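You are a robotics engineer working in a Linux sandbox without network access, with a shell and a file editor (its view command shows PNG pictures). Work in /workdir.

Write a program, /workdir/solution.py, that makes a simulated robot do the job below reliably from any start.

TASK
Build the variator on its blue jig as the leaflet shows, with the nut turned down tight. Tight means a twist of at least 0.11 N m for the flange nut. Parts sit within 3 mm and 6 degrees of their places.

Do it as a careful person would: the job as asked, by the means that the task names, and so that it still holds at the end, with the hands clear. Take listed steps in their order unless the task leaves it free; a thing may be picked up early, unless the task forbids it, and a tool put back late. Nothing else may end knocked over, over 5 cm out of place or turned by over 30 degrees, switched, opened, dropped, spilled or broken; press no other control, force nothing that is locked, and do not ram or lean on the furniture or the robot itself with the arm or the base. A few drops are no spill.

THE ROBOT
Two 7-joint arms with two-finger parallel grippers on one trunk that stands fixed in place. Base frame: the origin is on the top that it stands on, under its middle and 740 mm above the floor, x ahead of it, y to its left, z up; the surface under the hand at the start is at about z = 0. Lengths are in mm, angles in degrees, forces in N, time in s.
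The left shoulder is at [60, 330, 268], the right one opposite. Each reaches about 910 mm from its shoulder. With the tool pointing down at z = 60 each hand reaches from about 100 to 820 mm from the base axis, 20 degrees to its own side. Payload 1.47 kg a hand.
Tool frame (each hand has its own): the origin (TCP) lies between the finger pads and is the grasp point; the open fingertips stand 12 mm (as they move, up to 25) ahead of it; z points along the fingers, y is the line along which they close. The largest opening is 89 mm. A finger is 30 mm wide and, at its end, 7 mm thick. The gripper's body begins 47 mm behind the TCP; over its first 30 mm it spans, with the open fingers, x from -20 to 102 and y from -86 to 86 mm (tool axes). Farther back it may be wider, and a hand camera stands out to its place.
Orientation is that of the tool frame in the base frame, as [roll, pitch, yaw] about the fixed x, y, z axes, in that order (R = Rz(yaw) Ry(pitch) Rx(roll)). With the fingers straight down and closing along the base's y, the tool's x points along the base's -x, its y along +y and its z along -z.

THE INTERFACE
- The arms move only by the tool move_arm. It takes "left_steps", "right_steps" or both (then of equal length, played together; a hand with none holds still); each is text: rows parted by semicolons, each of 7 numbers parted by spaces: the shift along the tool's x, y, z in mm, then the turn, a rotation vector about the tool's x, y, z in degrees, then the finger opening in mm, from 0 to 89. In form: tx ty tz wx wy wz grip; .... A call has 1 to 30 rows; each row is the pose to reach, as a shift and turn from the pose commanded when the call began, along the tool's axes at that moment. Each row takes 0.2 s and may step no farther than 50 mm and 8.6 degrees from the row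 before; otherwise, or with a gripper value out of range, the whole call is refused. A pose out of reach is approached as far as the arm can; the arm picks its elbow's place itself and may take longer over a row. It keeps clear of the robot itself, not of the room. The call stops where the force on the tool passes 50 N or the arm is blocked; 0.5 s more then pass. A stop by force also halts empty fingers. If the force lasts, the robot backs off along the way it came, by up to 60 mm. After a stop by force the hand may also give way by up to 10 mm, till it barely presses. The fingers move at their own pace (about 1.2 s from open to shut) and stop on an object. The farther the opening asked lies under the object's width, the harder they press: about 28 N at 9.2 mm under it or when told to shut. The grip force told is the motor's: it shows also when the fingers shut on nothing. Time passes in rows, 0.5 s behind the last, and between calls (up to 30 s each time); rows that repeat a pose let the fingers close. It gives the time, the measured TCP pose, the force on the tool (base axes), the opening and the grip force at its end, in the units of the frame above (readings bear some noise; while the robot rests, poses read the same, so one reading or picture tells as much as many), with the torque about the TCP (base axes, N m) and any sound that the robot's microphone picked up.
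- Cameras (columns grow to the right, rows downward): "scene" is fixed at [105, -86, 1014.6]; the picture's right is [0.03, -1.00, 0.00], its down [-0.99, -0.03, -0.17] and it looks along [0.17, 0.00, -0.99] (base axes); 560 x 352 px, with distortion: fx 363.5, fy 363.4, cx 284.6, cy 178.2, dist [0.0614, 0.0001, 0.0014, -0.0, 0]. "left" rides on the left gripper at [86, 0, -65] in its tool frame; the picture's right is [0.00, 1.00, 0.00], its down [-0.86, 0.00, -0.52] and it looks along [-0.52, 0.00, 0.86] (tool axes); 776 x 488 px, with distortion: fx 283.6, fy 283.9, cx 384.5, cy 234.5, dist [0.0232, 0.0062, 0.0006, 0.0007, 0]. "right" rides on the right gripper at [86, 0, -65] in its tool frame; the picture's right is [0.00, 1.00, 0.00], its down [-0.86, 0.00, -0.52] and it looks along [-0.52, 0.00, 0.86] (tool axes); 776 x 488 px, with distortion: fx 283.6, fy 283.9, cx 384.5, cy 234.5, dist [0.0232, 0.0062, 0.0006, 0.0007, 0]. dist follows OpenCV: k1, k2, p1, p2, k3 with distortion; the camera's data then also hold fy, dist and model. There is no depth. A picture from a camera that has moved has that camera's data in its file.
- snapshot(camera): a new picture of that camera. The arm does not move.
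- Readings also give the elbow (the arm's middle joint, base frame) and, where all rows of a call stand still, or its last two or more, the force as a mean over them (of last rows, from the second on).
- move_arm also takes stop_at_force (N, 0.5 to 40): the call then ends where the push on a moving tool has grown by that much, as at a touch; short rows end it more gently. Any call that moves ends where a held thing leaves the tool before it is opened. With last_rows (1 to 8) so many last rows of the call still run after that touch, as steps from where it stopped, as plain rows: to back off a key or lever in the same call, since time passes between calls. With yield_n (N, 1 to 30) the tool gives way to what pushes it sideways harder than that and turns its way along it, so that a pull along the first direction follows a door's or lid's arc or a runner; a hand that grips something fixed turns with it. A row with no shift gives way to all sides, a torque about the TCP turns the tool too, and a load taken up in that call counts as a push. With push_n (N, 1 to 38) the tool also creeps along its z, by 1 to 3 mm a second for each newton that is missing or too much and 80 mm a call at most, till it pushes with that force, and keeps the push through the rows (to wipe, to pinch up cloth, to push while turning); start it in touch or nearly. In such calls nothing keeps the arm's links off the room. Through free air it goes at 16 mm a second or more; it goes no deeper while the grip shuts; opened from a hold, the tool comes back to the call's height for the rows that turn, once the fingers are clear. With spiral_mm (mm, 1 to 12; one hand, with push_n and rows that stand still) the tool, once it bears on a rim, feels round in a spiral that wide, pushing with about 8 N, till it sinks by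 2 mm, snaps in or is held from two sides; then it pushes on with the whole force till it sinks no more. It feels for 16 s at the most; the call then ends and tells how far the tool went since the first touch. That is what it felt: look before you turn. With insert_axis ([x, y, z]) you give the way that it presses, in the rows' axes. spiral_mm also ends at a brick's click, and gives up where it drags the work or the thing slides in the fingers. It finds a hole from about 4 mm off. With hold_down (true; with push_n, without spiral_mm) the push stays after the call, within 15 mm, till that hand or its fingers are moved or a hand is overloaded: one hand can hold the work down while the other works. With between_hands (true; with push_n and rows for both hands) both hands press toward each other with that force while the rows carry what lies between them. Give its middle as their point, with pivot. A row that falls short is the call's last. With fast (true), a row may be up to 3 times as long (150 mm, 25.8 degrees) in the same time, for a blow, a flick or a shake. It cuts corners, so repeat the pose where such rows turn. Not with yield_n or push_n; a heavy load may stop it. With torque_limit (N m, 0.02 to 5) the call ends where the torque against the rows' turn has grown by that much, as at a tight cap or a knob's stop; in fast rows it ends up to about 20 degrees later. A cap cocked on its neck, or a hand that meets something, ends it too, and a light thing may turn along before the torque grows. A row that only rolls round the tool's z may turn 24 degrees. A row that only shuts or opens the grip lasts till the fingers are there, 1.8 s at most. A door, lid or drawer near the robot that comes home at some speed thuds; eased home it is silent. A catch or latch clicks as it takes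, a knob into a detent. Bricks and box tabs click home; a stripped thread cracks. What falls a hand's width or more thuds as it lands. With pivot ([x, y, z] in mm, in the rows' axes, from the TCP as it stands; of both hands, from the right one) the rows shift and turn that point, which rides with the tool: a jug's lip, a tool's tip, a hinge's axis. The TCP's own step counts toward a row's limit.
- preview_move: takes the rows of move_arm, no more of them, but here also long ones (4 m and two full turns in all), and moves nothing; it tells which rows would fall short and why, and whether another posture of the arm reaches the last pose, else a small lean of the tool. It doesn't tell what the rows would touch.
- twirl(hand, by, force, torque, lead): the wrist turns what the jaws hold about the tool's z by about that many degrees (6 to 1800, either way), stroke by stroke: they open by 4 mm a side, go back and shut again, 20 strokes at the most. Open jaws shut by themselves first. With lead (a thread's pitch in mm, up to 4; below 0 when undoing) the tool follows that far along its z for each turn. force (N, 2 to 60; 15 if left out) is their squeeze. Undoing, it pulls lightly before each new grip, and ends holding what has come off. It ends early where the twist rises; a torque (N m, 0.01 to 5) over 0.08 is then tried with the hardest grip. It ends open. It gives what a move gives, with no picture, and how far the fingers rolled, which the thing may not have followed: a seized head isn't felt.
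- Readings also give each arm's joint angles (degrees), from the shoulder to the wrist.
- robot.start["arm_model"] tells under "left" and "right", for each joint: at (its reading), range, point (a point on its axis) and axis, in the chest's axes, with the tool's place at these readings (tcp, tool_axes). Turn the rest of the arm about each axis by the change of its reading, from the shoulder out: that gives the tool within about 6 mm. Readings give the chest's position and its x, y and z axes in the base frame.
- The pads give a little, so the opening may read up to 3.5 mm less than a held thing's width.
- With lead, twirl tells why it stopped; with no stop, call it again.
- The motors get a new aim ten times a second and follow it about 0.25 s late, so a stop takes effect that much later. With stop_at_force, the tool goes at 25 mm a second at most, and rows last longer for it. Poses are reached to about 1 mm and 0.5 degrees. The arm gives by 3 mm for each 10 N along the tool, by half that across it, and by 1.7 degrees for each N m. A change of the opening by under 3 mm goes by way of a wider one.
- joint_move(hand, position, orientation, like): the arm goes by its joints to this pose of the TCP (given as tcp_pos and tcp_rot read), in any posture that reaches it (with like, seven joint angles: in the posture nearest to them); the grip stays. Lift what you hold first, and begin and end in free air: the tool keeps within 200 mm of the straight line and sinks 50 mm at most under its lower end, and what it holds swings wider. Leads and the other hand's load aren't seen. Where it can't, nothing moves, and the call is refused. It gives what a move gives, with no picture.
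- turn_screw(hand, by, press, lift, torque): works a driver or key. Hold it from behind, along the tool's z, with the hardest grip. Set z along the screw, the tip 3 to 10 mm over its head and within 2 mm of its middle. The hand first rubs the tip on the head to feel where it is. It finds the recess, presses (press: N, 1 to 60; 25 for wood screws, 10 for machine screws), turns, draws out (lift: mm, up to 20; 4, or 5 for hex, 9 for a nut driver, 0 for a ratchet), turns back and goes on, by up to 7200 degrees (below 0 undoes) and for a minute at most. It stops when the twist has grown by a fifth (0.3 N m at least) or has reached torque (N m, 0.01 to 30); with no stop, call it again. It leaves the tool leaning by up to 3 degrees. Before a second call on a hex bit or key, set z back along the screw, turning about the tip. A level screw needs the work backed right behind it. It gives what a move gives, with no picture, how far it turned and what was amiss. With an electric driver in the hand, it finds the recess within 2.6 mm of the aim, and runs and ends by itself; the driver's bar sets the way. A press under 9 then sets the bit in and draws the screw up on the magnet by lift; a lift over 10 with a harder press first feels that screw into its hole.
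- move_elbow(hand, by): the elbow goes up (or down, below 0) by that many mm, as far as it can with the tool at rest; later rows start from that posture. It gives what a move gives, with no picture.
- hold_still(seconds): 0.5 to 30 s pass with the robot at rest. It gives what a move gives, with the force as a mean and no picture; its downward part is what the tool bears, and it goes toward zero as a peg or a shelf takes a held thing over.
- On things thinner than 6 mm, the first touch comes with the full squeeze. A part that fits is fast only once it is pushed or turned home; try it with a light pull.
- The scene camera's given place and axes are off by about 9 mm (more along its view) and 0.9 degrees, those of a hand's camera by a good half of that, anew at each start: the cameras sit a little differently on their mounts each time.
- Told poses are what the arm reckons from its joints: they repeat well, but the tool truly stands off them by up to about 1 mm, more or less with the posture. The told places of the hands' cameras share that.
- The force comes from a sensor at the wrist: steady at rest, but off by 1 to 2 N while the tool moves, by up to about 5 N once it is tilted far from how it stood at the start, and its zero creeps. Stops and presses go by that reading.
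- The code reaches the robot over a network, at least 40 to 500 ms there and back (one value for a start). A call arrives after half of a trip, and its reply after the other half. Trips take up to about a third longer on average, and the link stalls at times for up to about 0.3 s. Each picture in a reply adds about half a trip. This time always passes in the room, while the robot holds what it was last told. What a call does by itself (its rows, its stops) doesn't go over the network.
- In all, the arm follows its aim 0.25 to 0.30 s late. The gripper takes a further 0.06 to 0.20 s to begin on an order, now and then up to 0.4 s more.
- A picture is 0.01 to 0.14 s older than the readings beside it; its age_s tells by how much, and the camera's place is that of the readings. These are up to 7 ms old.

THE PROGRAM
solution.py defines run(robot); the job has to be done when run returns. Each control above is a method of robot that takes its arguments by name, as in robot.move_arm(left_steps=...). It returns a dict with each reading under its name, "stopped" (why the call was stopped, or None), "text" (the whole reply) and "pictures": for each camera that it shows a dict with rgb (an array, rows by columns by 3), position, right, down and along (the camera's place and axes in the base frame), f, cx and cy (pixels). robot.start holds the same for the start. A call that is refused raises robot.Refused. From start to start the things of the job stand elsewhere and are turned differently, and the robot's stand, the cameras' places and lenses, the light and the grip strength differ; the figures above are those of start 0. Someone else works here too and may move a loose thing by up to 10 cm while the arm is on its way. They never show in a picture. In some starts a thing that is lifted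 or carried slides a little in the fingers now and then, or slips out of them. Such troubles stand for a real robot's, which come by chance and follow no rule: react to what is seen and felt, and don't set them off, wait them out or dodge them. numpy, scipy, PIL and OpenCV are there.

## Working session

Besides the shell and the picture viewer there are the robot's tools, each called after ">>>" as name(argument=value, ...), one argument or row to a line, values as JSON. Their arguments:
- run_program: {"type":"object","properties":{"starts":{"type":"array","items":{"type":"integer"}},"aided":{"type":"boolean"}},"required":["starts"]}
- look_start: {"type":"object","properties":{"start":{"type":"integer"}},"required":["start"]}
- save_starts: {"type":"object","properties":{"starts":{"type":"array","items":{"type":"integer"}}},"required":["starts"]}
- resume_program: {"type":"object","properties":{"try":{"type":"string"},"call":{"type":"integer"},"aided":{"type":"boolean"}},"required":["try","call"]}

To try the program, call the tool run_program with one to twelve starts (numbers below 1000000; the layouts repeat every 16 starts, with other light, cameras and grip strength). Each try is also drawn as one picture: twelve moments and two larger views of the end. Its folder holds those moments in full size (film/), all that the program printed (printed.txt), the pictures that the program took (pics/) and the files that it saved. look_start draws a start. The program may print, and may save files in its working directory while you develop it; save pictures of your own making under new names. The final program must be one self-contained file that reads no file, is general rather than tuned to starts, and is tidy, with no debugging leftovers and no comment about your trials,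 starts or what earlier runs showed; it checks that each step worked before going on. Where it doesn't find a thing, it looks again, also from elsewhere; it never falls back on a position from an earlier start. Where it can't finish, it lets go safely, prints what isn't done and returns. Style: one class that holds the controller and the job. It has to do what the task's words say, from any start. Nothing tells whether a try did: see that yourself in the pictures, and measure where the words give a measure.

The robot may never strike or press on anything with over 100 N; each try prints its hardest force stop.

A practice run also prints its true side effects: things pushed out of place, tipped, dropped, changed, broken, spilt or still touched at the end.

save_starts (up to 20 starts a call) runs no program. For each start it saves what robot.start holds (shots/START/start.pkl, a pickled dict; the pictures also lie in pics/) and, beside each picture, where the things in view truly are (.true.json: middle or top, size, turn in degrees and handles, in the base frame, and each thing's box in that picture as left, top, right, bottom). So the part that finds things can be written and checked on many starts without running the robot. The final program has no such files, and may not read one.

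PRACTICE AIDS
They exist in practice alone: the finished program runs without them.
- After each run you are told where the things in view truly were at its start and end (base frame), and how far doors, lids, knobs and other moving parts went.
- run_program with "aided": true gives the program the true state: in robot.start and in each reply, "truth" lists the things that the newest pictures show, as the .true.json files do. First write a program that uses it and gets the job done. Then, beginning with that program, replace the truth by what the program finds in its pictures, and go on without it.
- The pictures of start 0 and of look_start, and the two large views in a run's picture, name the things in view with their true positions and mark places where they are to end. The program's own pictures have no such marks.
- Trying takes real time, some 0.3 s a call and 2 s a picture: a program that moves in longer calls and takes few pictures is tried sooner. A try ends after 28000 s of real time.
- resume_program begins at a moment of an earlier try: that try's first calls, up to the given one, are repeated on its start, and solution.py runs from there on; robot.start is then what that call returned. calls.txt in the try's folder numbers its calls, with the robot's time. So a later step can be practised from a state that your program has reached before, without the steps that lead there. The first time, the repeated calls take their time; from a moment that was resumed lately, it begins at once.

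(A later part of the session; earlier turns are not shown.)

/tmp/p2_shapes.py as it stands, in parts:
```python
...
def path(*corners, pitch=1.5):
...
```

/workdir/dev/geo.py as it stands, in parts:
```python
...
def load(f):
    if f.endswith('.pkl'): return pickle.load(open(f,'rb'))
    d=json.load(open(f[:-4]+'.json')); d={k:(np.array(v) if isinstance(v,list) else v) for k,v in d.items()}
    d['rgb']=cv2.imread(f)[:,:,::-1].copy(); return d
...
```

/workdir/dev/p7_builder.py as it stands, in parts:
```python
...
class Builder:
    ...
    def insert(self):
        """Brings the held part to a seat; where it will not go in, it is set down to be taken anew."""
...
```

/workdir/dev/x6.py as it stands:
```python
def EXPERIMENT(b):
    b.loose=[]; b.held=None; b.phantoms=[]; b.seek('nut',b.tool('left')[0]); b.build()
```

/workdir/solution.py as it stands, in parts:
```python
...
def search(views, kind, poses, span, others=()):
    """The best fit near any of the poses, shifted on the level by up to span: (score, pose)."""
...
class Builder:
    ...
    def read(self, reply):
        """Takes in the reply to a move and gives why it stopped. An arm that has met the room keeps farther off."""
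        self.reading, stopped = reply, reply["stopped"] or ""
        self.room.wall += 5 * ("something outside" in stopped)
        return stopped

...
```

>>> run_program(
  starts=[100,101,102,103,104,105,106,107],
)

```text
start 100: the program ran to its end; ended at 1034 s after 485 calls; force stops 0; side effects: none; picture: runs/038_start100/film.png
truly, at the start (base frame, mm): spacer ring middle [345.0, 87.0, 3.0], turned 46.0 degrees; pulley bush middle [162.0, -1.0, 20.0], turned -135.0 degrees; pulley half middle [447.0, -37.0, 17.0], turned -145.0 degrees; ramp plate middle [382.0, 200.0, 11.0], turned 93.0 degrees; roller weight middle [219.0, 57.0, 9.0], turned -153.0 degrees; roller weight middle [169.0, -57.0, 9.0], turned 48.0 degrees; roller weight middle [262.0, -187.0, 9.0], turned -155.0 degrees; roller weight middle [278.0, -19.0, 17.0], turned 9.0 degrees; roller weight middle [223.0, 5.0, 9.0], turned 128.0 degrees; roller weight middle [215.0, -66.0, 9.0], turned 69.0 degrees; slide guide middle [367.0, -373.0, 9.0], turned -34.0 degrees; slide guide middle [357.0, -137.0, 9.0], turned 109.0 degrees; slide guide middle [225.0, -178.0, 9.0], turned 23.0 degrees; thick washer middle [129.0, 110.0, 2.0], turned 127.0 degrees; flange nut middle [506.0, -384.0, 7.0], turned -114.0 degrees; grooved batten middle [340.0, -280.0, 7.0], turned -90.0 degrees
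truly, at the end (base frame, mm): pulley bush middle [300.0, -45.0, 42.0], turned -102.0 degrees; pulley half middle [299.0, -44.0, 38.0], turned -92.0 degrees; ramp plate middle [299.0, -45.0, 54.0], turned 29.0 degrees; slide guide middle [320.0, -13.0, 49.0], turned 58.0 degrees; slide guide middle [317.0, -77.0, 49.0], turned -61.0 degrees; slide guide middle [262.0, -44.0, 49.0], turned 178.0 degrees; thick washer middle [300.0, -45.0, 67.0], turned 117.0 degrees; flange nut middle [300.0, -45.0, 75.0], turned -104.0 degrees; short spark plug middle [420.0, 395.0, 45.0], turned -90.0 degrees; sleeve nut middle [350.0, 428.0, 18.0], turned -39.0 degrees; sleeve nut middle [310.0, 428.0, 18.0], turned -56.0 degrees; plug cap middle [320.0, 355.0, 18.0], turned -90.0 degrees; sleeve nut middle [270.0, 428.0, 18.0], turned -73.0 degrees; reed valve middle [420.0, 475.0, 31.0], turned -90.0 degrees; head washer middle [350.0, 474.0, 15.0], turned -90.0 degrees; head washer middle [310.0, 474.0, 15.0], turned -90.0 degrees
The variator is built and its nut is tight.

start 101: the program ran to its end; ended at 862 s after 452 calls; force stops 0; side effects: none; picture: runs/038_start101/film.png
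truly, at the start (base frame, mm): spacer ring middle [282.0, 24.0, 3.0], turned -137.0 degrees; pulley bush middle [399.0, -204.0, 20.0], turned -51.0 degrees; pulley half middle [115.0, 109.0, 17.0], turned 173.0 degrees; ramp plate middle [460.0, 42.0, 11.0], turned 20.0 degrees; roller weight middle [471.0, -431.0, 9.0], turned -108.0 degrees; roller weight middle [244.0, -213.0, 9.0], turned -5.0 degrees; roller weight middle [385.0, -403.0, 9.0], turned 158.0 degrees; roller weight middle [370.0, -16.0, 9.0], turned 70.0 degrees; roller weight middle [217.0, -248.0, 9.0], turned 28.0 degrees; roller weight middle [421.0, -301.0, 9.0], turned 47.0 degrees; slide guide middle [215.0, -136.0, 9.0], turned 71.0 degrees; slide guide middle [498.0, -216.0, 9.0], turned -33.0 degrees; slide guide middle [446.0, -242.0, 9.0], turned 97.0 degrees; thick washer middle [133.0, -143.0, 2.0], turned 120.0 degrees; flange nut middle [503.0, -42.0, 7.0], turned -6.0 degrees; grooved batten middle [243.0, -430.0, 7.0], turned -64.0 degrees
truly, at the end (base frame, mm): pulley half middle [300.0, -145.0, 38.0], turned 150.0 degrees; ramp plate middle [300.0, -145.0, 54.0], turned 30.0 degrees; slide guide middle [263.0, -145.0, 49.0], turned 179.0 degrees; slide guide middle [319.0, -177.0, 49.0], turned -62.0 degrees; slide guide middle [319.0, -112.0, 49.0], turned 60.0 degrees; thick washer middle [300.0, -145.0, 67.0], turned 152.0 degrees; flange nut middle [300.0, -145.0, 75.0], turned -15.0 degrees; reed valve middle [420.0, 375.0, 31.0], turned -90.0 degrees; head washer middle [310.0, 374.0, 15.0], turned -90.0 degrees; head washer middle [350.0, 374.0, 15.0], turned -90.0 degrees; sleeve nut middle [310.0, 328.0, 18.0], turned -56.0 degrees; sleeve nut middle [350.0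, 328.0, 18.0], turned -39.0 degrees; head washer middle [270.0, 374.0, 15.0], turned -90.0 degrees; short spark plug middle [420.0, 295.0, 45.0], turned -90.0 degrees; sleeve nut middle [270.0, 328.0, 18.0], turned -73.0 degrees; head washer middle [230.0, 374.0, 15.0], turned -90.0 degrees
The variator is built and its nut is tight.

start 102: the program ran to its end; ended at 1111 s after 472 calls; force stops 0; side effects: none; picture: runs/038_start102/film.png
truly, at the start (base frame, mm): spacer ring middle [117.0, -44.0, 3.0], turned 131.0 degrees; pulley bush middle [348.0, -159.0, 20.0], turned 130.0 degrees; pulley half middle [86.0, 188.0, 17.0], turned -128.0 degrees; ramp plate middle [409.0, 94.0, 11.0], turned -111.0 degrees; roller weight middle [297.0, 27.0, 9.0], turned -29.0 degrees; roller weight middle [394.0, -139.0, 9.0], turned 100.0 degrees; roller weight middle [117.0, -155.0, 9.0], turned 51.0 degrees; roller weight middle [385.0, -231.0, 9.0], turned -54.0 degrees; roller weight middle [212.0, 24.0, 9.0], turned -21.0 degrees; roller weight middle [230.0, -151.0, 17.0], turned -140.0 degrees; slide guide middle [303.0, -234.0, 9.0], turned 45.0 degrees; slide guide middle [324.0, -267.0, 9.0], turned -80.0 degrees; slide guide middle [300.0, -182.0, 9.0], turned -75.0 degrees; thick washer middle [105.0, 14.0, 2.0], turned 6.0 degrees; flange nut middle [148.0, -252.0, 7.0], turned 29.0 degrees; variator leaflet middle [594.0, -90.0, 133.0], turned -90.0 degrees
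truly, at the end (base frame, mm): pulley half middle [250.0, -95.0, 38.0], turned 148.0 degrees; ramp plate middle [251.0, -95.0, 54.0], turned -91.0 degrees; slide guide middle [270.0, -63.0, 49.0], turned 58.0 degrees; slide guide middle [213.0, -94.0, 49.0], turned 178.0 degrees; slide guide middle [268.0, -128.0, 49.0], turned -61.0 degrees; thick washer middle [250.0, -95.0, 67.0], turned 45.0 degrees; flange nut middle [250.0, -95.0, 75.0], turned 16.0 degrees; short spark plug middle [370.0, 345.0, 45.0], turned -90.0 degrees; reed valve middle [370.0, 425.0, 31.0], turned -90.0 degrees; sleeve nut middle [300.0, 378.0, 18.0], turned -39.0 degrees; head washer middle [300.0, 424.0, 15.0], turned -90.0 degrees; sleeve nut middle [260.0, 378.0, 18.0], turned -56.0 degrees; plug holder middle [370.0, 386.0, 17.0], turned -90.0 degrees; head washer middle [260.0, 424.0, 15.0], turned -90.0 degrees; plug cap middle [270.0, 305.0, 18.0], turned -90.0 degrees; sleeve nut middle [220.0, 378.0, 18.0], turned -73.0 degrees
The variator is built and its nut is tight.

start 103: the program ran to its end; ended at 1019 s after 535 calls; force stops 0; side effects: none; picture: runs/038_start103/film.png
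truly, at the start (base frame, mm): spacer ring middle [118.0, 58.0, 3.0], turned 12.0 degrees; pulley bush middle [330.0, -35.0, 20.0], turned 178.0 degrees; pulley half middle [282.0, 204.0, 17.0], turned -152.0 degrees; ramp plate middle [426.0, 63.0, 11.0], turned 4.0 degrees; roller weight middle [430.0, -70.0, 9.0], turned 138.0 degrees; roller weight middle [289.0, -388.0, 9.0], turned -118.0 degrees; roller weight middle [278.0, -28.0, 17.0], turned -81.0 degrees; roller weight middle [296.0, -100.0, 9.0], turned -109.0 degrees; roller weight middle [189.0, -299.0, 9.0], turned -7.0 degrees; roller weight middle [103.0, -156.0, 9.0], turned 59.0 degrees; slide guide middle [130.0, -5.0, 9.0], turned -58.0 degrees; slide guide middle [367.0, -85.0, 9.0], turned 174.0 degrees; slide guide middle [219.0, -179.0, 9.0], turned -49.0 degrees; thick washer middle [414.0, -327.0, 2.0], turned -56.0 degrees; grooved batten middle [290.0, -230.0, 7.0], turned -90.0 degrees; variator leaflet middle [589.0, 5.0, 133.0], turned -90.0 degrees
truly, at the end (base frame, mm): pulley half middle [249.0, 5.0, 38.0], turned 159.0 degrees; ramp plate middle [249.0, 6.0, 54.0], turned 39.0 degrees; slide guide middle [273.0, -24.0, 49.0], turned -51.0 degrees; slide guide middle [263.0, 40.0, 49.0], turned 69.0 degrees; slide guide middle [212.0, 0.0, 49.0], turned -169.0 degrees; thick washer middle [250.0, 6.0, 67.0], turned -81.0 degrees; flange nut middle [250.0, 5.0, 75.0], turned 174.0 degrees; plug cap middle [270.0, 405.0, 18.0], turned -90.0 degrees; inlet stub middle [200.0, 405.0, 15.0], turned -90.0 degrees; grooved batten middle [290.0, -230.0, 7.0], turned -90.0 degrees
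The variator is built and its nut is tight.

start 104: the program ran to its end; ended at 885 s after 437 calls; force stops 0; side effects: none; picture: runs/038_start104/film.png
truly, at the start (base frame, mm): spacer ring middle [411.0, -20.0, 3.0], turned 15.0 degrees; pulley bush middle [428.0, -80.0, 20.0], turned 23.0 degrees; pulley half middle [106.0, 99.0, 17.0], turned 83.0 degrees; ramp plate middle [407.0, 104.0, 11.0], turned 24.0 degrees; roller weight middle [44.0, -152.0, 9.0], turned 92.0 degrees; roller weight middle [439.0, -200.0, 9.0], turned -18.0 degrees; roller weight middle [61.0, -94.0, 9.0], turned -126.0 degrees; roller weight middle [482.0, -100.0, 9.0], turned -132.0 degrees; roller weight middle [409.0, -347.0, 9.0], turned -29.0 degrees; slide guide middle [296.0, -157.0, 9.0], turned 126.0 degrees; slide guide middle [474.0, -66.0, 9.0], turned -80.0 degrees; slide guide middle [333.0, -193.0, 9.0], turned -175.0 degrees; thick washer middle [174.0, -45.0, 2.0], turned 173.0 degrees; flange nut middle [503.0, -221.0, 7.0], turned 111.0 degrees; grooved batten middle [340.0, -280.0, 7.0], turned -90.0 degrees; variator leaflet middle [646.0, -40.0, 133.0], turned -90.0 degrees
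truly, at the end (base frame, mm): pulley half middle [300.0, -45.0, 38.0], turned 24.0 degrees; ramp plate middle [300.0, -44.0, 54.0], turned 24.0 degrees; slide guide middle [322.0, -14.0, 49.0], turned 54.0 degrees; slide guide middle [316.0, -79.0, 49.0], turned -65.0 degrees; slide guide middle [264.0, -41.0, 49.0], turned 176.0 degrees; thick washer middle [300.0, -44.0, 67.0], turned 138.0 degrees; flange nut middle [300.0, -45.0, 75.0], turned -169.0 degrees; short spark plug middle [420.0, 395.0, 45.0], turned -90.0 degrees; sleeve nut middle [310.0, 428.0, 18.0], turned -56.0 degrees; sleeve nut middle [350.0, 428.0, 18.0], turned -39.0 degrees; plug cap middle [320.0, 355.0, 18.0], turned -90.0 degrees; sleeve nut middle [270.0, 428.0, 18.0], turned -73.0 degrees; reed valve middle [420.0, 475.0, 31.0], turned -90.0 degrees; head washer middle [310.0, 474.0, 15.0], turned -90.0 degrees; head washer middle [350.0, 474.0, 15.0], turned -90.0 degrees; inlet stub middle [250.0, 355.0, 15.0], turned -90.0 degrees
The variator is built and its nut is tight.

start 105: the program ran to its end; ended at 937 s after 502 calls; force stops 0; side effects: none; picture: runs/038_start105/film.png
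truly, at the start (base frame, mm): spacer ring middle [194.0, -160.0, 3.0], turned -118.0 degrees; pulley bush middle [431.0, 76.0, 20.0], turned -161.0 degrees; pulley half middle [181.0, 134.0, 17.0], turned 143.0 degrees; ramp plate middle [444.0, 222.0, 11.0], turned 117.0 degrees; roller weight middle [182.0, -10.0, 9.0], turned 5.0 degrees; roller weight middle [204.0, -153.0, 15.0], turned -121.0 degrees; roller weight middle [448.0, -37.0, 9.0], turned -50.0 degrees; roller weight middle [402.0, -29.0, 9.0], turned 33.0 degrees; roller weight middle [391.0, -91.0, 9.0], turned -141.0 degrees; roller weight middle [331.0, -196.0, 9.0], turned -22.0 degrees; slide guide middle [161.0, -352.0, 9.0], turned 61.0 degrees; slide guide middle [472.0, -108.0, 9.0], turned 12.0 degrees; slide guide middle [495.0, 15.0, 9.0], turned -165.0 degrees; thick washer middle [487.0, -178.0, 2.0], turned 22.0 degrees; flange nut middle [310.0, -142.0, 7.0], turned 73.0 degrees; grooved batten middle [340.0, -280.0, 7.0], turned -90.0 degrees
truly, at the end (base frame, mm): pulley half middle [300.0, -45.0, 38.0], turned 152.0 degrees; ramp plate middle [300.0, -45.0, 54.0], turned 152.0 degrees; slide guide middle [263.0, -46.0, 49.0], turned -178.0 degrees; slide guide middle [318.0, -12.0, 49.0], turned 62.0 degrees; slide guide middle [321.0, -77.0, 49.0], turned -57.0 degrees; thick washer middle [301.0, -45.0, 67.0], turned -7.0 degrees; flange nut middle [300.0, -45.0, 75.0], turned 2.0 degrees; short spark plug middle [420.0, 395.0, 45.0], turned -90.0 degrees; sleeve nut middle [350.0, 428.0, 18.0], turned -39.0 degrees; plug cap middle [320.0, 355.0, 18.0], turned -90.0 degrees; reed valve middle [420.0, 475.0, 31.0], turned -90.0 degrees; inlet stub middle [250.0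, 355.0, 15.0], turned -90.0 degrees; plug holder middle [420.0, 436.0, 17.0], turned -90.0 degrees; nut board middle [290.0, 450.0, 7.0], turned -90.0 degrees; grooved batten middle [340.0, -280.0, 7.0], turned -90.0 degrees
The variator is built and its nut is tight.

start 106: the program ran to its end; ended at 866 s after 458 calls; force stops 0; side effects: none; picture: runs/038_start106/film.png
truly, at the start (base frame, mm): spacer ring middle [320.0, 98.0, 3.0], turned -31.0 degrees; pulley bush middle [192.0, 17.0, 20.0], turned 37.0 degrees; pulley half middle [228.0, 203.0, 17.0], turned -179.0 degrees; ramp plate middle [401.0, 290.0, 11.0], turned 69.0 degrees; roller weight middle [381.0, -76.0, 9.0], turned -4.0 degrees; roller weight middle [195.0, -41.0, 9.0], turned -48.0 degrees; roller weight middle [256.0, 90.0, 9.0], turned 22.0 degrees; roller weight middle [333.0, -387.0, 9.0], turned 119.0 degrees; roller weight middle [259.0, -206.0, 9.0], turned -105.0 degrees; roller weight middle [396.0, -172.0, 9.0], turned 166.0 degrees; slide guide middle [502.0, 28.0, 9.0], turned -177.0 degrees; slide guide middle [417.0, 53.0, 9.0], turned 72.0 degrees; slide guide middle [413.0, -394.0, 9.0], turned 122.0 degrees; thick washer middle [339.0, -153.0, 2.0], turned 113.0 degrees; flange nut middle [501.0, -101.0, 7.0], turned -140.0 degrees; grooved batten middle [340.0, -280.0, 7.0], turned -90.0 degrees
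truly, at the end (base frame, mm): pulley half middle [300.0, -45.0, 38.0], turned 152.0 degrees; ramp plate middle [300.0, -45.0, 54.0], turned 32.0 degrees; slide guide middle [263.0, -46.0, 49.0], turned -178.0 degrees; slide guide middle [319.0, -77.0, 49.0], turned -58.0 degrees; slide guide middle [318.0, -12.0, 49.0], turned 62.0 degrees; thick washer middle [301.0, -45.0, 67.0], turned 109.0 degrees; flange nut middle [300.0, -45.0, 75.0], turned 102.0 degrees; short spark plug middle [420.0, 395.0, 45.0], turned -90.0 degrees; sleeve nut middle [310.0, 428.0, 18.0], turned -56.0 degrees; sleeve nut middle [350.0, 428.0, 18.0], turned -39.0 degrees; plug cap middle [320.0, 355.0, 18.0], turned -90.0 degrees; sleeve nut middle [270.0, 428.0, 18.0], turned -73.0 degrees; reed valve middle [420.0, 475.0, 31.0], turned -90.0 degrees; head washer middle [310.0, 474.0, 15.0], turned -90.0 degrees; head washer middle [350.0, 474.0, 15.0], turned -90.0 degrees; inlet stub middle [250.0, 355.0, 15.0], turned -90.0 degrees
The variator is built and its nut is tight.

start 107: the program ran to its end; ended at 731 s after 397 calls; force stops 0; side effects: none; picture: runs/038_start107/film.png
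truly, at the start (base frame, mm): spacer ring middle [394.0, -102.0, 3.0], turned 42.0 degrees; pulley bush middle [233.0, 57.0, 20.0], turned -75.0 degrees; pulley half middle [182.0, 172.0, 17.0], turned -115.0 degrees; ramp plate middle [420.0, 149.0, 11.0], turned -16.0 degrees; roller weight middle [371.0, -215.0, 9.0], turned 151.0 degrees; roller weight middle [491.0, -118.0, 9.0], turned -4.0 degrees; roller weight middle [197.0, -68.0, 9.0], turned 114.0 degrees; roller weight middle [130.0, -218.0, 9.0], turned 55.0 degrees; roller weight middle [130.0, -110.0, 9.0], turned 179.0 degrees; roller weight middle [323.0, -219.0, 9.0], turned 48.0 degrees; slide guide middle [290.0, 46.0, 9.0], turned -43.0 degrees; slide guide middle [443.0, -65.0, 9.0], turned 58.0 degrees; slide guide middle [196.0, 29.0, 9.0], turned -113.0 degrees; thick washer middle [491.0, -18.0, 2.0], turned 170.0 degrees; flange nut middle [273.0, -140.0, 7.0], turned 176.0 degrees; grooved batten middle [340.0, -280.0, 7.0], turned -90.0 degrees
truly, at the end (base frame, mm): pulley half middle [300.0, -45.0, 38.0], turned 150.0 degrees; ramp plate middle [300.0, -45.0, 54.0], turned 30.0 degrees; slide guide middle [319.0, -77.0, 49.0], turned -60.0 degrees; slide guide middle [319.0, -12.0, 49.0], turned 60.0 degrees; slide guide middle [263.0, -45.0, 49.0], turned -177.0 degrees; thick washer middle [301.0, -45.0, 67.0], turned -161.0 degrees; flange nut middle [300.0, -45.0, 75.0], turned 171.0 degrees; short spark plug middle [420.0, 395.0, 45.0], turned -90.0 degrees; sleeve nut middle [350.0, 428.0, 18.0], turned -39.0 degrees; sleeve nut middle [310.0, 428.0, 18.0], turned -56.0 degrees; plug cap middle [320.0, 355.0, 18.0], turned -90.0 degrees; sleeve nut middle [270.0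, 428.0, 18.0], turned -73.0 degrees; reed valve middle [420.0, 475.0, 31.0], turned -90.0 degrees; head washer middle [350.0, 474.0, 15.0], turned -90.0 degrees; head washer middle [310.0, 474.0, 15.0], turned -90.0 degrees; inlet stub middle [250.0, 355.0, 15.0], turned -90.0 degrees
The variator is built and its nut is tight.
```

```bash
cd /workdir; cp solution.py /tmp/solution_v1.py; cp solution.py dev/solution_v1.py.txt; ls runs/038_start100 | head; ls runs/038_start100/pics | wc -l; ls runs/038_start100/pics | tail -4; grep -n twirl runs/038_start100/calls.txt | cut -c1-260; sed -n 200,206p runs/038_start100/calls.txt | cut -c1-220; ls runs/038_start100/film
```

```text
calls.txt
film
film.png
pics
printed.txt
solution.py
178
524_right.json
524_right.png
536_right.json
536_right.png
476:476 922.4 s twirl
477:477 982.5 s twirl
478:478 1014.8 s twirl
479:479 1026.8 s twirl
200 388.5 s snapshot
201 389.9 s move_arm
202 392.7 s move_arm
203 393.1 s snapshot
204 394.6 s move_arm
205 396.9 s move_arm
206 398.6 s move_arm
00_0s.png
01_36s.png
02_64s.png
03_129s.png
04_182s.png
05_226s.png
06_310s.png
07_388s.png
08_539s.png
09_738s.png
10_819s.png
11_1034s.png
```

View /workdir/runs/038_start100/film.png

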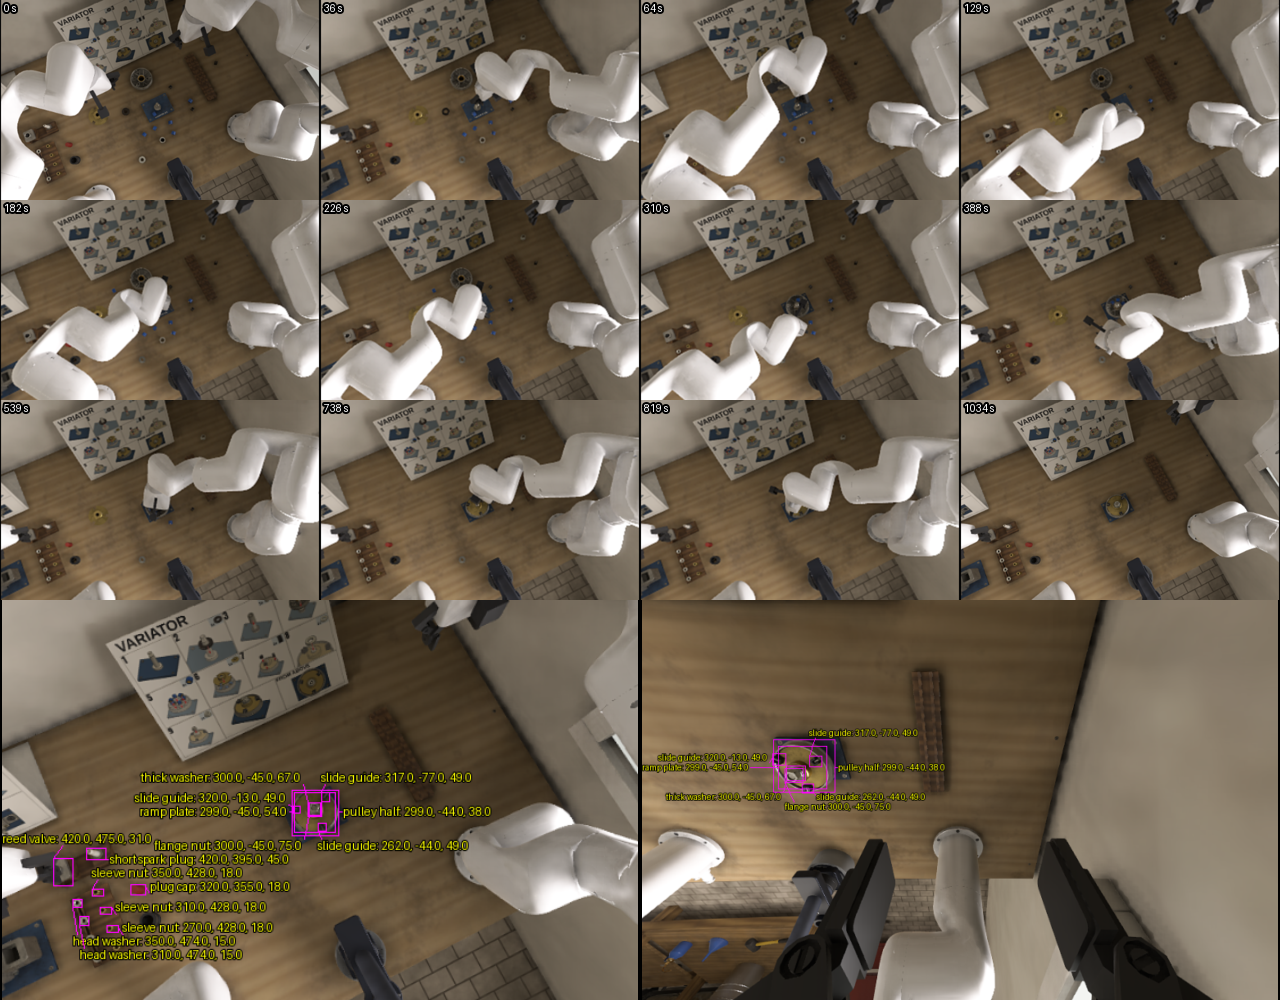

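```bash
cd /workdir/dev; cat ../runs/038_start100/pics/536_right.json | head -c 600; echo; cat > rollers.py <<'EOF'
# montage: last picture with all rollers showing before the ramp goes on, and the last picture of the run
import sys,glob,json,cv2,numpy as np,re,os
JIG={0:(300,-145),1:(300,-145),5:(300,-145),6:(250,-94),7:(250,5),13:(250,5)}
def crop(p,jig,z,half=62,n=200):
    c=json.load(open(p[:-4]+'.json')); pos=np.array(c['position']); A=np.array([c['right'],c['down'],c['along']],float)
    g=np.linspace(half,-half,n); X,Y=np.meshgrid(g,g,indexing='ij'); P=np.dstack([jig[0]+X,jig[1]+Y,z+0*X])
    L=(P-pos)@A.T
    if L[...,2].min()<20: return None
    x,y=L[...,0]/L[...,2],L[...,1]/L[...,2]; k=c.get('dist',[0]*5); r2=x*x+y*y; gn=1+k[0]*r2+k[1]*r2*r2
    u,v=x*gn*c['f']+c['cx'],y*gn*c['f']+c['cy']
    if u[n//2,n//2]<40 or u[n//2,n//2]>736 or v[n//2,n//2]<40 or v[n//2,n//2]>420: return None
    ray=pos-[*jig,z]
    if np.linalg.norm(ray)>260 or ray[2]/np.linalg.norm(ray)<0.7: return None
    im=cv2.imread(p); return cv2.remap(im,u.astype('f'),v.astype('f'),cv2.INTER_CUBIC)
tiles=[]
for d in sorted(sum([glob.glob('/workdir/runs/%s_start*'%r) for r in sys.argv[1:]],[])):
    s=int(d.split('start')[1]); jig=JIG.get(s%16,(300,-45)); best=None; last=None
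    g=np.linspace(62,-62,200); R=np.hypot(*np.meshgrid(g,g)); m=(R>20)&(R<36)
    for p in sorted(glob.glob(d+'/pics/*_[lr]*.png'),key=lambda p:int(os.path.basename(p).split('_')[0])):
        c=crop(p,jig,42)
        if c is None: continue
        k=int(os.path.basename(p).split('_')[0]); last=(c,k)
        f=c.astype(float)+4; blue=((f[...,0]/f[...,2]>1.5)&(f[...,0]>40))[m].mean()
        if k>150 and (best is None or blue>best[0]) : best=(blue,c,k)
    t=np.hstack([best[1],last[0]]).astype(float); t=(np.clip(t/np.percentile(t,99.5),0,1)**0.7*255).astype('uint8').copy()
    cv2.putText(t,'%d: %d, %d'%(s,best[2],last[1]),(3,14),0,0.5,(0,255,0),1); tiles.append(t)
while len(tiles)%3: tiles.append(tiles[0]*0)
cv2.imwrite('a.png',np.vstack([np.hstack(tiles[i:i+3]) for i in range(0,len(tiles),3)]))
EOF
python rollers.py 038
```

```text
{"position": [333.6, -36.0, 186.6], "right": [0.2801, -0.96, -0.0015], "down": [-0.8256, -0.2417, 0.51], "along": [-0.4899, -0.1416, -0.8602], "f": 283.6, "cx": 384.5, "cy": 234.5, "fy": 283.9, "dist": [0.0232, 0.0062, 0.0006, 0.0007, 0], "model": "radial", "age_s": 0.015}
```

View /workdir/dev/a.png

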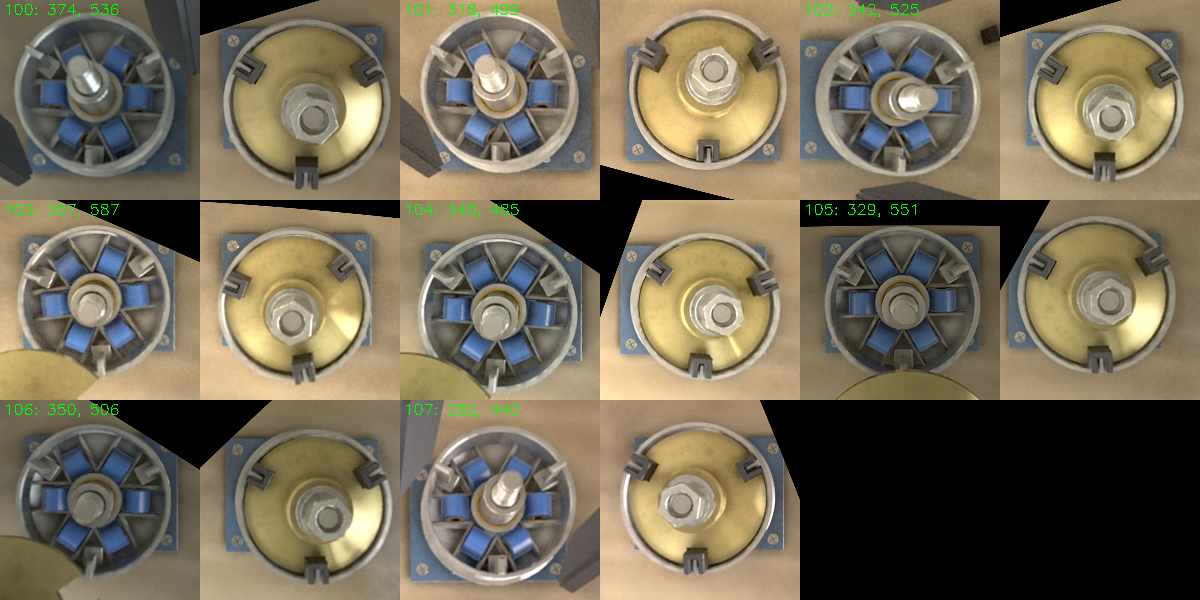

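```bash
cd /workdir; cat > dev/drops.py <<'EOF'
import glob,re,sys,os
JIG={0:(300,-145),1:(300,-145),5:(300,-145),6:(250,-94),7:(250,5),13:(250,5)}
seen=set()
for d in sorted(glob.glob('/workdir/runs/0*_start*')):
    if not os.path.exists(d+'/log.txt'): continue
    src=open(d+'/solution.py').read()
    if 'def EXPERIMENT' in src or 'EXPERIMENT =' in src: continue
    L=open(d+'/log.txt').read().split('\n'); s=int(d.split('start')[1])
    for i,l in enumerate(L):
        if ' LOST ' in l:
            # find the grasp: last line with 'sight'
            j=max(k for k in range(i) if ' sight ' in L[k] or k==0)
            seq=[x for x in L[j:i+1] if ' mv ' in x or ' jm ' in x or ' JM ' in x]
            m=re.search(r'LOST (\w+) \[(.*?)\]',l); p=[float(x) for x in m.group(2).split()]; jig=JIG.get(s%16,(300,-45))
            print(os.path.basename(d),l.split()[0],m.group(1),'dt %d'%(int(l.split()[1][:-1])-int(L[j].split()[1][:-1])),'moves',len(seq),'dist to jig %.0f z %.0f'%(((p[0]-jig[0])**2+(p[1]-jig[1])**2)**.5,p[2]), [x.split()[2] for x in L[j:i]][-7:])
EOF
python dev/drops.py
```

```text
014_start1 73 spacer dt 13 moves 6 dist to jig 232 z 121 ['sight', 'mv', 'mv', 'mv', 'mv', 'JM', 'jm']
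014_start1 138 bush dt 8 moves 4 dist to jig 130 z 132 ['sight', 'mv', 'mv', 'mv', 'mv']
014_start11 328 washer dt 9 moves 4 dist to jig 193 z 114 ['sight', 'mv', 'mv', 'mv', 'mv']
014_start11 364 nut dt 10 moves 4 dist to jig 98 z 125 ['sight', 'mv', 'mv', 'mv', 'mv']
014_start3 51 roller dt 10 moves 5 dist to jig 164 z 133 ['sight', 'mv', 'mv', 'mv', 'mv', 'jm']
014_start3 109 pulley dt 9 moves 4 dist to jig 163 z 136 ['sight', 'mv', 'mv', 'mv', 'mv']
014_start3 320 guide dt 10 moves 5 dist to jig 23 z 132 ['sight', 'mv', 'mv', 'mv', 'mv', 'JM']
022_start18 70 spacer dt 7 moves 5 dist to jig 237 z 35 ['sight', 'mv', 'mv', 'mv', 'mv', 'mv']
022_start18 299 ramp dt 10 moves 6 dist to jig 206 z 74 ['sight', 'mv', 'mv', 'mv', 'mv', 'mv', 'JM']
022_start18 489 nut dt 9 moves 6 dist to jig 108 z 67 ['sight', 'mv', 'mv', 'mv', 'mv', 'mv', 'jm']
022_start29 153 roller dt 7 moves 5 dist to jig 148 z 77 ['sight', 'mv', 'mv', 'mv', 'mv', 'mv']
022_start29 196 roller dt 8 moves 5 dist to jig 195 z 77 ['sight', 'mv', 'mv', 'mv', 'mv', 'mv']
022_start29 310 ramp dt 9 moves 6 dist to jig 140 z 73 ['sight', 'mv', 'mv', 'mv', 'mv', 'mv', 'jm']
022_start29 437 washer dt 10 moves 6 dist to jig 66 z 64 ['sight', 'mv', 'mv', 'mv', 'mv', 'mv', 'JM']
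025_start33 91 spacer dt 8 moves 5 dist to jig 212 z 63 ['sight', 'mv', 'mv', 'mv', 'mv', 'mv']
025_start34 360 washer dt 7 moves 5 dist to jig 195 z 46 ['sight', 'mv', 'mv', 'mv', 'mv', 'mv']
025_start35 114 pulley dt 14 moves 9 dist to jig 101 z 79 ['hold', 'base', 'mv', 'mv', 'short', 'JAM', 'mv']
025_start37 72 bush dt 11 moves 6 dist to jig 61 z 87 ['sight', 'mv', 'mv', 'mv', 'mv', 'mv', 'jm']
025_start6 178 roller dt 12 moves 7 dist to jig 74 z 77 ['mv', 'mv', 'mv', 'mv', 'mv', 'JM', 'jm']
026_start33 52 roller dt 7 moves 5 dist to jig 51 z 82 ['sight', 'mv', 'mv', 'mv', 'mv', 'mv']
026_start33 107 spacer dt 7 moves 5 dist to jig 214 z 64 ['sight', 'mv', 'mv', 'mv', 'mv', 'mv']
026_start33 485 nut dt 21 moves 13 dist to jig 141 z 64 ['jm', 'jm', 'jm', 'JM', 'jm', 'jm', 'jm']
026_start37 50 spacer dt 10 moves 6 dist to jig 117 z 64 ['sight', 'mv', 'mv', 'mv', 'mv', 'mv', 'JM']
027_start33 101 spacer dt 11 moves 9 dist to jig 39 z 134 ['mv', 'mv', 'mv', 'jm', 'jm', 'jm', 'jm']
027_start33 142 bush dt 7 moves 5 dist to jig 130 z 72 ['sight', 'mv', 'mv', 'mv', 'mv', 'mv']
027_start51 83 spacer dt 11 moves 8 dist to jig 143 z 130 ['mv', 'mv', 'mv', 'mv', 'jm', 'jm', 'JM']
033_start58 58 spacer dt 14 moves 11 dist to jig 1 z 120 ['jm', 'jm', 'hold', 'base', 'mv', 'JAM', 'mv']
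033_start58 451 nut dt 9 moves 7 dist to jig 129 z 135 ['mv', 'mv', 'mv', 'mv', 'mv', 'jm', 'JM']
034_start65 362 ramp dt 13 moves 9 dist to jig 114 z 135 ['mv', 'mv', 'mv', 'jm', 'jm', 'jm', 'jm']
034_start65 547 nut dt 32 moves 25 dist to jig 295 z 277 ['jm', 'jm', 'jm', 'jm', 'jm', 'jm', 'jm']
034_start70 166 roller dt 9 moves 5 dist to jig 131 z 134 ['sight', 'mv', 'mv', 'mv', 'mv', 'mv']
034_start70 407 guide dt 12 moves 6 dist to jig 151 z 134 ['sight', 'mv', 'mv', 'mv', 'mv', 'mv', 'JM']
036_start72 50 spacer dt 9 moves 6 dist to jig 114 z 121 ['sight', 'mv', 'mv', 'mv', 'mv', 'mv', 'mv']
036_start72 122 pulley dt 16 moves 11 dist to jig 1 z 138 ['jm', 'jm', 'hold', 'base', 'mv', 'JAM', 'mv']
036_start74 119 roller dt 9 moves 5 dist to jig 143 z 134 ['sight', 'mv', 'mv', 'mv', 'mv', 'mv']
036_start74 407 nut dt 11 moves 7 dist to jig 104 z 136 ['mv', 'mv', 'mv', 'mv', 'mv', 'jm', 'jm']
```

```bash
cd /workdir; cat dev/x7.py; cat dev/vw.py dev/pick.py dev/lib.py | head -70; for d in runs/037_*; do echo "== $(basename $d)"; grep -v "JAM\|SPIRAL" $d/printed.txt | cut -c1-170 | head -24; done
```

```text
_line_up=Builder.line_up
def line_up(self,goal):
    if not hasattr(self,'rng'): self.rng=np.random.default_rng(int(abs(self.fitted[0].pose[0][0]*1e5))%99991); self.done=set()
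    k=len(self.fitted); held=self.held
    if k not in self.done:
        self.done.add(k)
        if self.rng.random()<PROB.get(held.kind,0.5):
            hand=held.hand; off=self.rng.choice([0,0,15,35]); a=self.rng.uniform(0,360)
            pose=hovering(goal.tool,0,held) if self.rng.random()<.6 else self.aim[hand]
            self.move(hand,(pose[0]+spin(a)[:,0]*off,pose[1]))
            c=place_points(self.tool(hand),middle(held.kind,held.hold))-self.fitted[0].pose[0]
            self.move(hand,opening=held.width+9); self.move(hand,opening=held.width-12)
            T=self.robot.snapshot(camera=hand)['truth']; jig=self.fitted[0].pose[0]
            old=[middle(t.kind,t.pose) for t in self.known()]
            T=[t for t in T if held.kind in t['name'].replace('pulley bush','bush') and all(apart(t['centre'],o)>4 for o,q in zip(old,self.known()) if q.kind==held.kind) and t['centre'][1]<self.room.left]
            self.note('DROP',held.kind,'from r=%.0f'%apart(c,UP),['r=%.0f z=%.0f tilt %s'%(apart(t['centre'],jig),t['centre'][2],t['tilt']) for t in T])
            return []
    return _line_up(self,goal)
Builder.line_up=line_up
PROB={'spacer':.3,'bush':.4,'pulley':.4,'roller':.4,'ramp':.6,'guide':.4,'washer':.8,'nut':.9}
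_note=Builder.note
def quiet(self,*a,**k):
    _note(self,*((a[0].lower(),)+a[1:] if a[0] in('SEEK','LOST','REFUSED') else a),**k)
Builder.note=quiet
from lib import *
import sys,time
np.set_printoptions(suppress=True,precision=2,linewidth=190)
NAMES={'spacer ring':'spacer','pulley bush':'bush','pulley half':'pulley','ramp plate':'ramp','roller weight':'roller','slide guide':'guide','thick washer':'washer','flange nut':'nut','grooved batten':'batten','variator leaflet':'leaflet'}
def vload(f):
    d=pickle.load(open(f,'rb')); p=dict(d['picture']); p['rgb']=cv2.imdecode(p['rgb'],-1)
    v=make_view(p,d['hand'],d['tool'],d['opening']); v.camera=d['camera']; v.truth=d['truth'] or []; v.fitted=d['fitted']; v.loose=d['loose']; v.held=d['held']; v.name=f.split('/')[-2]+':'+f[-7:-3]
    return v
def vfiles(pat,test=lambda d:True):
    for f in sorted(glob.glob('/workdir/runs/%s/v_*.pk'%pat)):
        if test(pickle.load(open(f,'rb'))): yield f
def tru(v,kind): return [t for t in v.truth if NAMES.get(t['name'])==kind]
import sys,glob,cv2
from geo import grid
fs=[]
for a in sys.argv[1:]:
    r,n,*k=a.split(':'); fs+=[f for f in sorted(glob.glob('/workdir/runs/%s/c_%04d_*'%(r,int(n)))) if not k or k[0] in f]
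ims=[cv2.imread(f) for f in fs]
if len(ims)>8: ims=[cv2.resize(i,(270,270),interpolation=cv2.INTER_AREA) for i in ims]
cv2.imwrite('a.png',grid(ims,4 if len(ims)<=8 else 5))
import glob,pickle,json,os
_d=os.path.dirname(os.path.abspath(__file__))
for _f in sorted(glob.glob(_d+'/p[0-9]_*.py')): exec(compile(open(_f).read(),_f,'exec'))
from geo import gam,save,grid,load
def dview(d,hand=None,opening=89):
    tool=None
    if hand and 'tcp' in d: tool=(np.array(d['tcp'][hand][0],float),Rotation.from_euler('xyz',d['tcp'][hand][1],degrees=True).as_matrix())
    return make_view(d,hand,tool,opening)
def overlay(view,items,c,half,n=400,g=0.7,others=()):
    u0,v0=project(view,np.array(c,float)); s=n/2/(half*view.focal[0]/((np.array(c)-view.camera[0])@view.camera[1][:,2]))
    M=np.array([[s,0,n/2-s*u0],[0,s,n/2-s*v0]])
    im=gam(cv2.warpAffine((view.tones*np.float32(0.001))**2,M,(n,n),flags=cv2.INTER_CUBIC),g).copy()
    for kind,pose in items:
        pts,_=visible_edges(view,kind,pose,others)
        for u,v in project(view,place_points(pose,pts)):
            cv2.circle(im,(int((s*(u-u0)+n/2)*16),int((s*(v-v0)+n/2)*16)),16,(255,0,0),-1,cv2.LINE_AA,4)
    return im
def rundir(s): return glob.glob(f'/workdir/runs/00[78]_start{s}')[0]
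def views_of(s,names):
    out=[]
    for n in names:
        d=load(f'{rundir(s)}/{n}.pkl'); v=dview(d,d['hand']); v.truth=d['truth']; out.append(v)
    return out
== 037_start82
82 177s DROP spacer from r=1 ['r=0 z=19 tilt 0']
114 227s DROP bush from r=15 ['r=40 z=20 tilt 90']
187 346s DROP pulley from r=0 ['r=1 z=39 tilt 0']
223 412s DROP roller from r=27 ['r=252 z=9 tilt 61', 'r=30 z=43 tilt 122']
Stopped: the roller does not get to its place. Not done: roller, roller, roller, roller, ramp, guide, guide, guide, washer, nut.
fitted 5 t 3025.6 calls 2003 MB 344
== 037_start84
124 242s DROP pulley from r=60 ['r=119 z=17 tilt 0']
277 520s DROP roller from r=43 ['r=795 z=-731 tilt 46', 'r=31 z=41 tilt 132']
Stopped: the roller does not get to its place. Not done: roller, roller, roller, roller, roller, ramp, guide, guide, guide, washer, nut.
fitted 4 t 2185.7 calls 1490 MB 336
== 037_start90
58 148s DROP spacer from r=1 ['r=0 z=19 tilt 0']
133 279s DROP roller from r=28 ['r=25 z=37 tilt 10']
235 463s DROP roller from r=26 ['r=32 z=41 tilt 67']
294 564s DROP ramp from r=1 ['r=2 z=56 tilt 7']
806 1370s DROP guide from r=37 ['r=40 z=58 tilt 32']
Stopped: the guide does not get to its place. Not done: guide, guide, washer, nut.
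fitted 11 t 3753.3 calls 2302 MB 306
== 037_start91
59 127s DROP spacer from r=15 ['r=67 z=11 tilt 180']
112 205s DROP pulley from r=15 ['r=5 z=68 tilt 18']
Stopped: no pulley is found. Not done: pulley, roller, roller, roller, roller, roller, roller, ramp, guide, guide, guide, washer, nut.
fitted 2 t 502.5 calls 235 MB 341
== 037_start92
79 192s DROP spacer from r=1 ['r=0 z=19 tilt 0']
108 244s DROP bush from r=60 ['r=155 z=12 tilt 90']
186 386s DROP pulley from r=0 ['r=4 z=73 tilt 18']
Stopped: no pulley is found. Not done: pulley, roller, roller, roller, roller, roller, roller, ramp, guide, guide, guide, washer, nut.
fitted 2 t 708.6 calls 303 MB 342
== 037_start94
191 370s DROP roller from r=37 ['r=29 z=43 tilt 143']
Stopped: the roller does not get to its place. Not done: roller, roller, roller, roller, roller, roller, ramp, guide, guide, guide, washer, nut.
fitted 3 t 2467.8 calls 1651 MB 346
```

```bash
cd /workdir; for x in 82:223 84:277 94:191 90:235 90:294 90:806 91:59 91:112 92:186; do s=${x%:*}; n=${x#*:}; echo "== $x"; awk -v n=$n '$1>=n && $1<=n+70 && $3!="jm" && $3!="mv" && $3!="base" && $3!="no"' runs/037_start$s/log.txt | cut -c1-130 | head -7; ls runs/037_start$s/v_*.pk | sed 's/.*v_//;s/.pk//' | awk -v n=$n '$1+0>n && $1+0<n+45' | tr '\n' ' '; echo; done; python - <<'EOF'
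import pickle,glob,sys
sys.path.insert(0,'/workdir/dev')
d=pickle.load(open(sorted(glob.glob('/workdir/runs/037_start94/v_02*.pk'))[0],'rb'))
print([t for t in d['truth'] if 'roller' in t['name']][0])
EOF
```

```text
== 82:223
223 412s DROP roller from r=27 ['r=252 z=9 tilt 61', 'r=30 z=43 tilt 122']
223 412s lost roller [321.10 -35.30 134.20] 2.40
225 415s seek roller 0
230 422s seek roller 2
235 434s seated roller [277.99 -30.18 37.62] 0.81 147.55 0.67
235 434s seated roller [319.80 -60.02 37.21] 2.54 -33.01 0.74
259 480s seek roller 10
0228 0230 0232 0235 0237 0239 0241 0245 0251 0253 0255 0259 0262 0264 0266 
== 84:277
277 520s DROP roller from r=43 ['r=795 z=-731 tilt 46', 'r=31 z=41 tilt 132']
277 520s lost roller [336.00 -32.20 134.20] 2.40
279 522s seek roller 0
284 529s seek roller 2
289 539s seated roller [274.25 -58.55 36.68] 0.60 -153.91 0.74
289 539s seated roller [272.86 -32.31 37.32] 1.93 150.32 0.58
312 582s seek roller 10
0282 0284 0286 0289 0291 0293 0295 0299 0304 0306 0308 0312 0315 0317 0319 
== 94:191
191 370s DROP roller from r=37 ['r=29 z=43 tilt 143']
191 370s lost roller [320.30 -72.00 133.70] 2.00
193 373s seek roller 0
198 381s seek roller 2
202 390s seated roller [277.50 -58.21 37.80] 1.18 -149.19 0.70
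202 390s seated roller [274.69 -59.80 37.57] 1.85 -143.64 0.55
226 439s seek roller 10
0196 0198 0200 0202 0205 0207 0209 0213 0218 0220 0222 0226 0229 0231 0233 
== 90:235
235 463s DROP roller from r=26 ['r=32 z=41 tilt 67']
235 463s lost roller [303.00 -69.10 133.90] 2.10
237 467s seek roller 0
242 475s seek roller 2
246 484s seated roller [304.81 -75.58 37.31] 3.78 -77.33 0.40
246 484s seated roller [279.40 -58.69 37.01] 2.54 -143.96 0.55
246 484s checkpoint 8
0240 0242 0244 0246 0250 0253 0265 0272 0276 0279 
== 90:294
294 564s DROP ramp from r=1 ['r=2 z=56 tilt 7']
294 564s lost ramp [300.10 -45.60 129.60] 24.30
296 567s seek ramp 0
301 575s seek ramp 2
305 586s seated ramp [300.15 -44.92 55.07] 1.18 -175.70 0.69
305 586s checkpoint 10
305 586s PLAN guide seat_goals left 5.61 [416.40 52.17 36.94] -104.56 -0.00
0299 0301 0303 0305 0309 0312 0321 
== 90:806
806 1370s DROP guide from r=37 ['r=40 z=58 tilt 32']
806 1370s lost guide [331.30 -24.60 132.50] 0.00
808 1373s seek guide 0
813 1382s seek guide 2
837 1442s seek guide 10 [238.84 -300.92 6.00] [-0.98 0.19 0.00] 0.35
855 1483s refused right [69 -31 62 173 -25 97 51] [190.94 -254.72 208.95]
873 1515s seek guide 20 [238.84 -300.92 6.00] [-0.98 0.19 0.00] 0.35
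0811 0813 0816 0818 0820 0824 0829 0831 0833 0837 0840 0842 0844 0847 0849 
== 91:59
59 127s DROP spacer from r=15 ['r=67 z=11 tilt 180']
59 127s lost spacer [308.40 -32.50 120.30] 21.50
61 130s seek spacer 0
66 136s seek spacer 2 [334.89 12.25 11.00] [0.00 0.00 1.00] 0.56
70 143s seated spacer [302.48 -45.26 19.00] 2.51 5.00 0.53
70 143s checkpoint 1
70 143s PLAN bush seat_goals left 2.85 [233.66 56.90 49.39] 135.00 -0.00
0064 0066 0068 0070 0074 0077 0085 0092 0096 0099 
== 91:112
112 205s DROP pulley from r=15 ['r=5 z=68 tilt 18']
112 205s lost pulley [299.30 -30.30 136.20] 22.00
114 207s seek pulley 0
119 214s seek pulley 2
125 237s seated pulley [301.66 -46.98 38.12] 2.67 65.04 0.32
125 237s seated pulley [298.11 -43.60 38.12] 2.27 55.93 0.27
148 278s seek pulley 10
0117 0119 0122 0125 0127 0129 0131 0135 0140 0142 0144 0148 0151 0153 0155 
== 92:186
186 386s DROP pulley from r=0 ['r=4 z=73 tilt 18']
186 386s lost pulley [299.50 -44.50 136.30] 21.50
188 390s seek pulley 0
193 397s seek pulley 2
197 415s seated pulley [297.39 -46.46 38.02] 2.61 175.02 0.25
197 415s seated pulley [301.08 -41.79 38.02] 3.35 -59.03 0.18
221 468s seek pulley 10
0191 0193 0195 0197 0200 0202 0204 0208 0213 0215 0217 0221 0224 0226 0228 
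{'name': 'roller weight', 'centre': [405.0, -148.0, 9.0], 'size': [18.0, 14.0, 18.0], 'yaw': -90.0, 'tilt': 9, 'foot_top_z': [-1.0, 19.0]}
```

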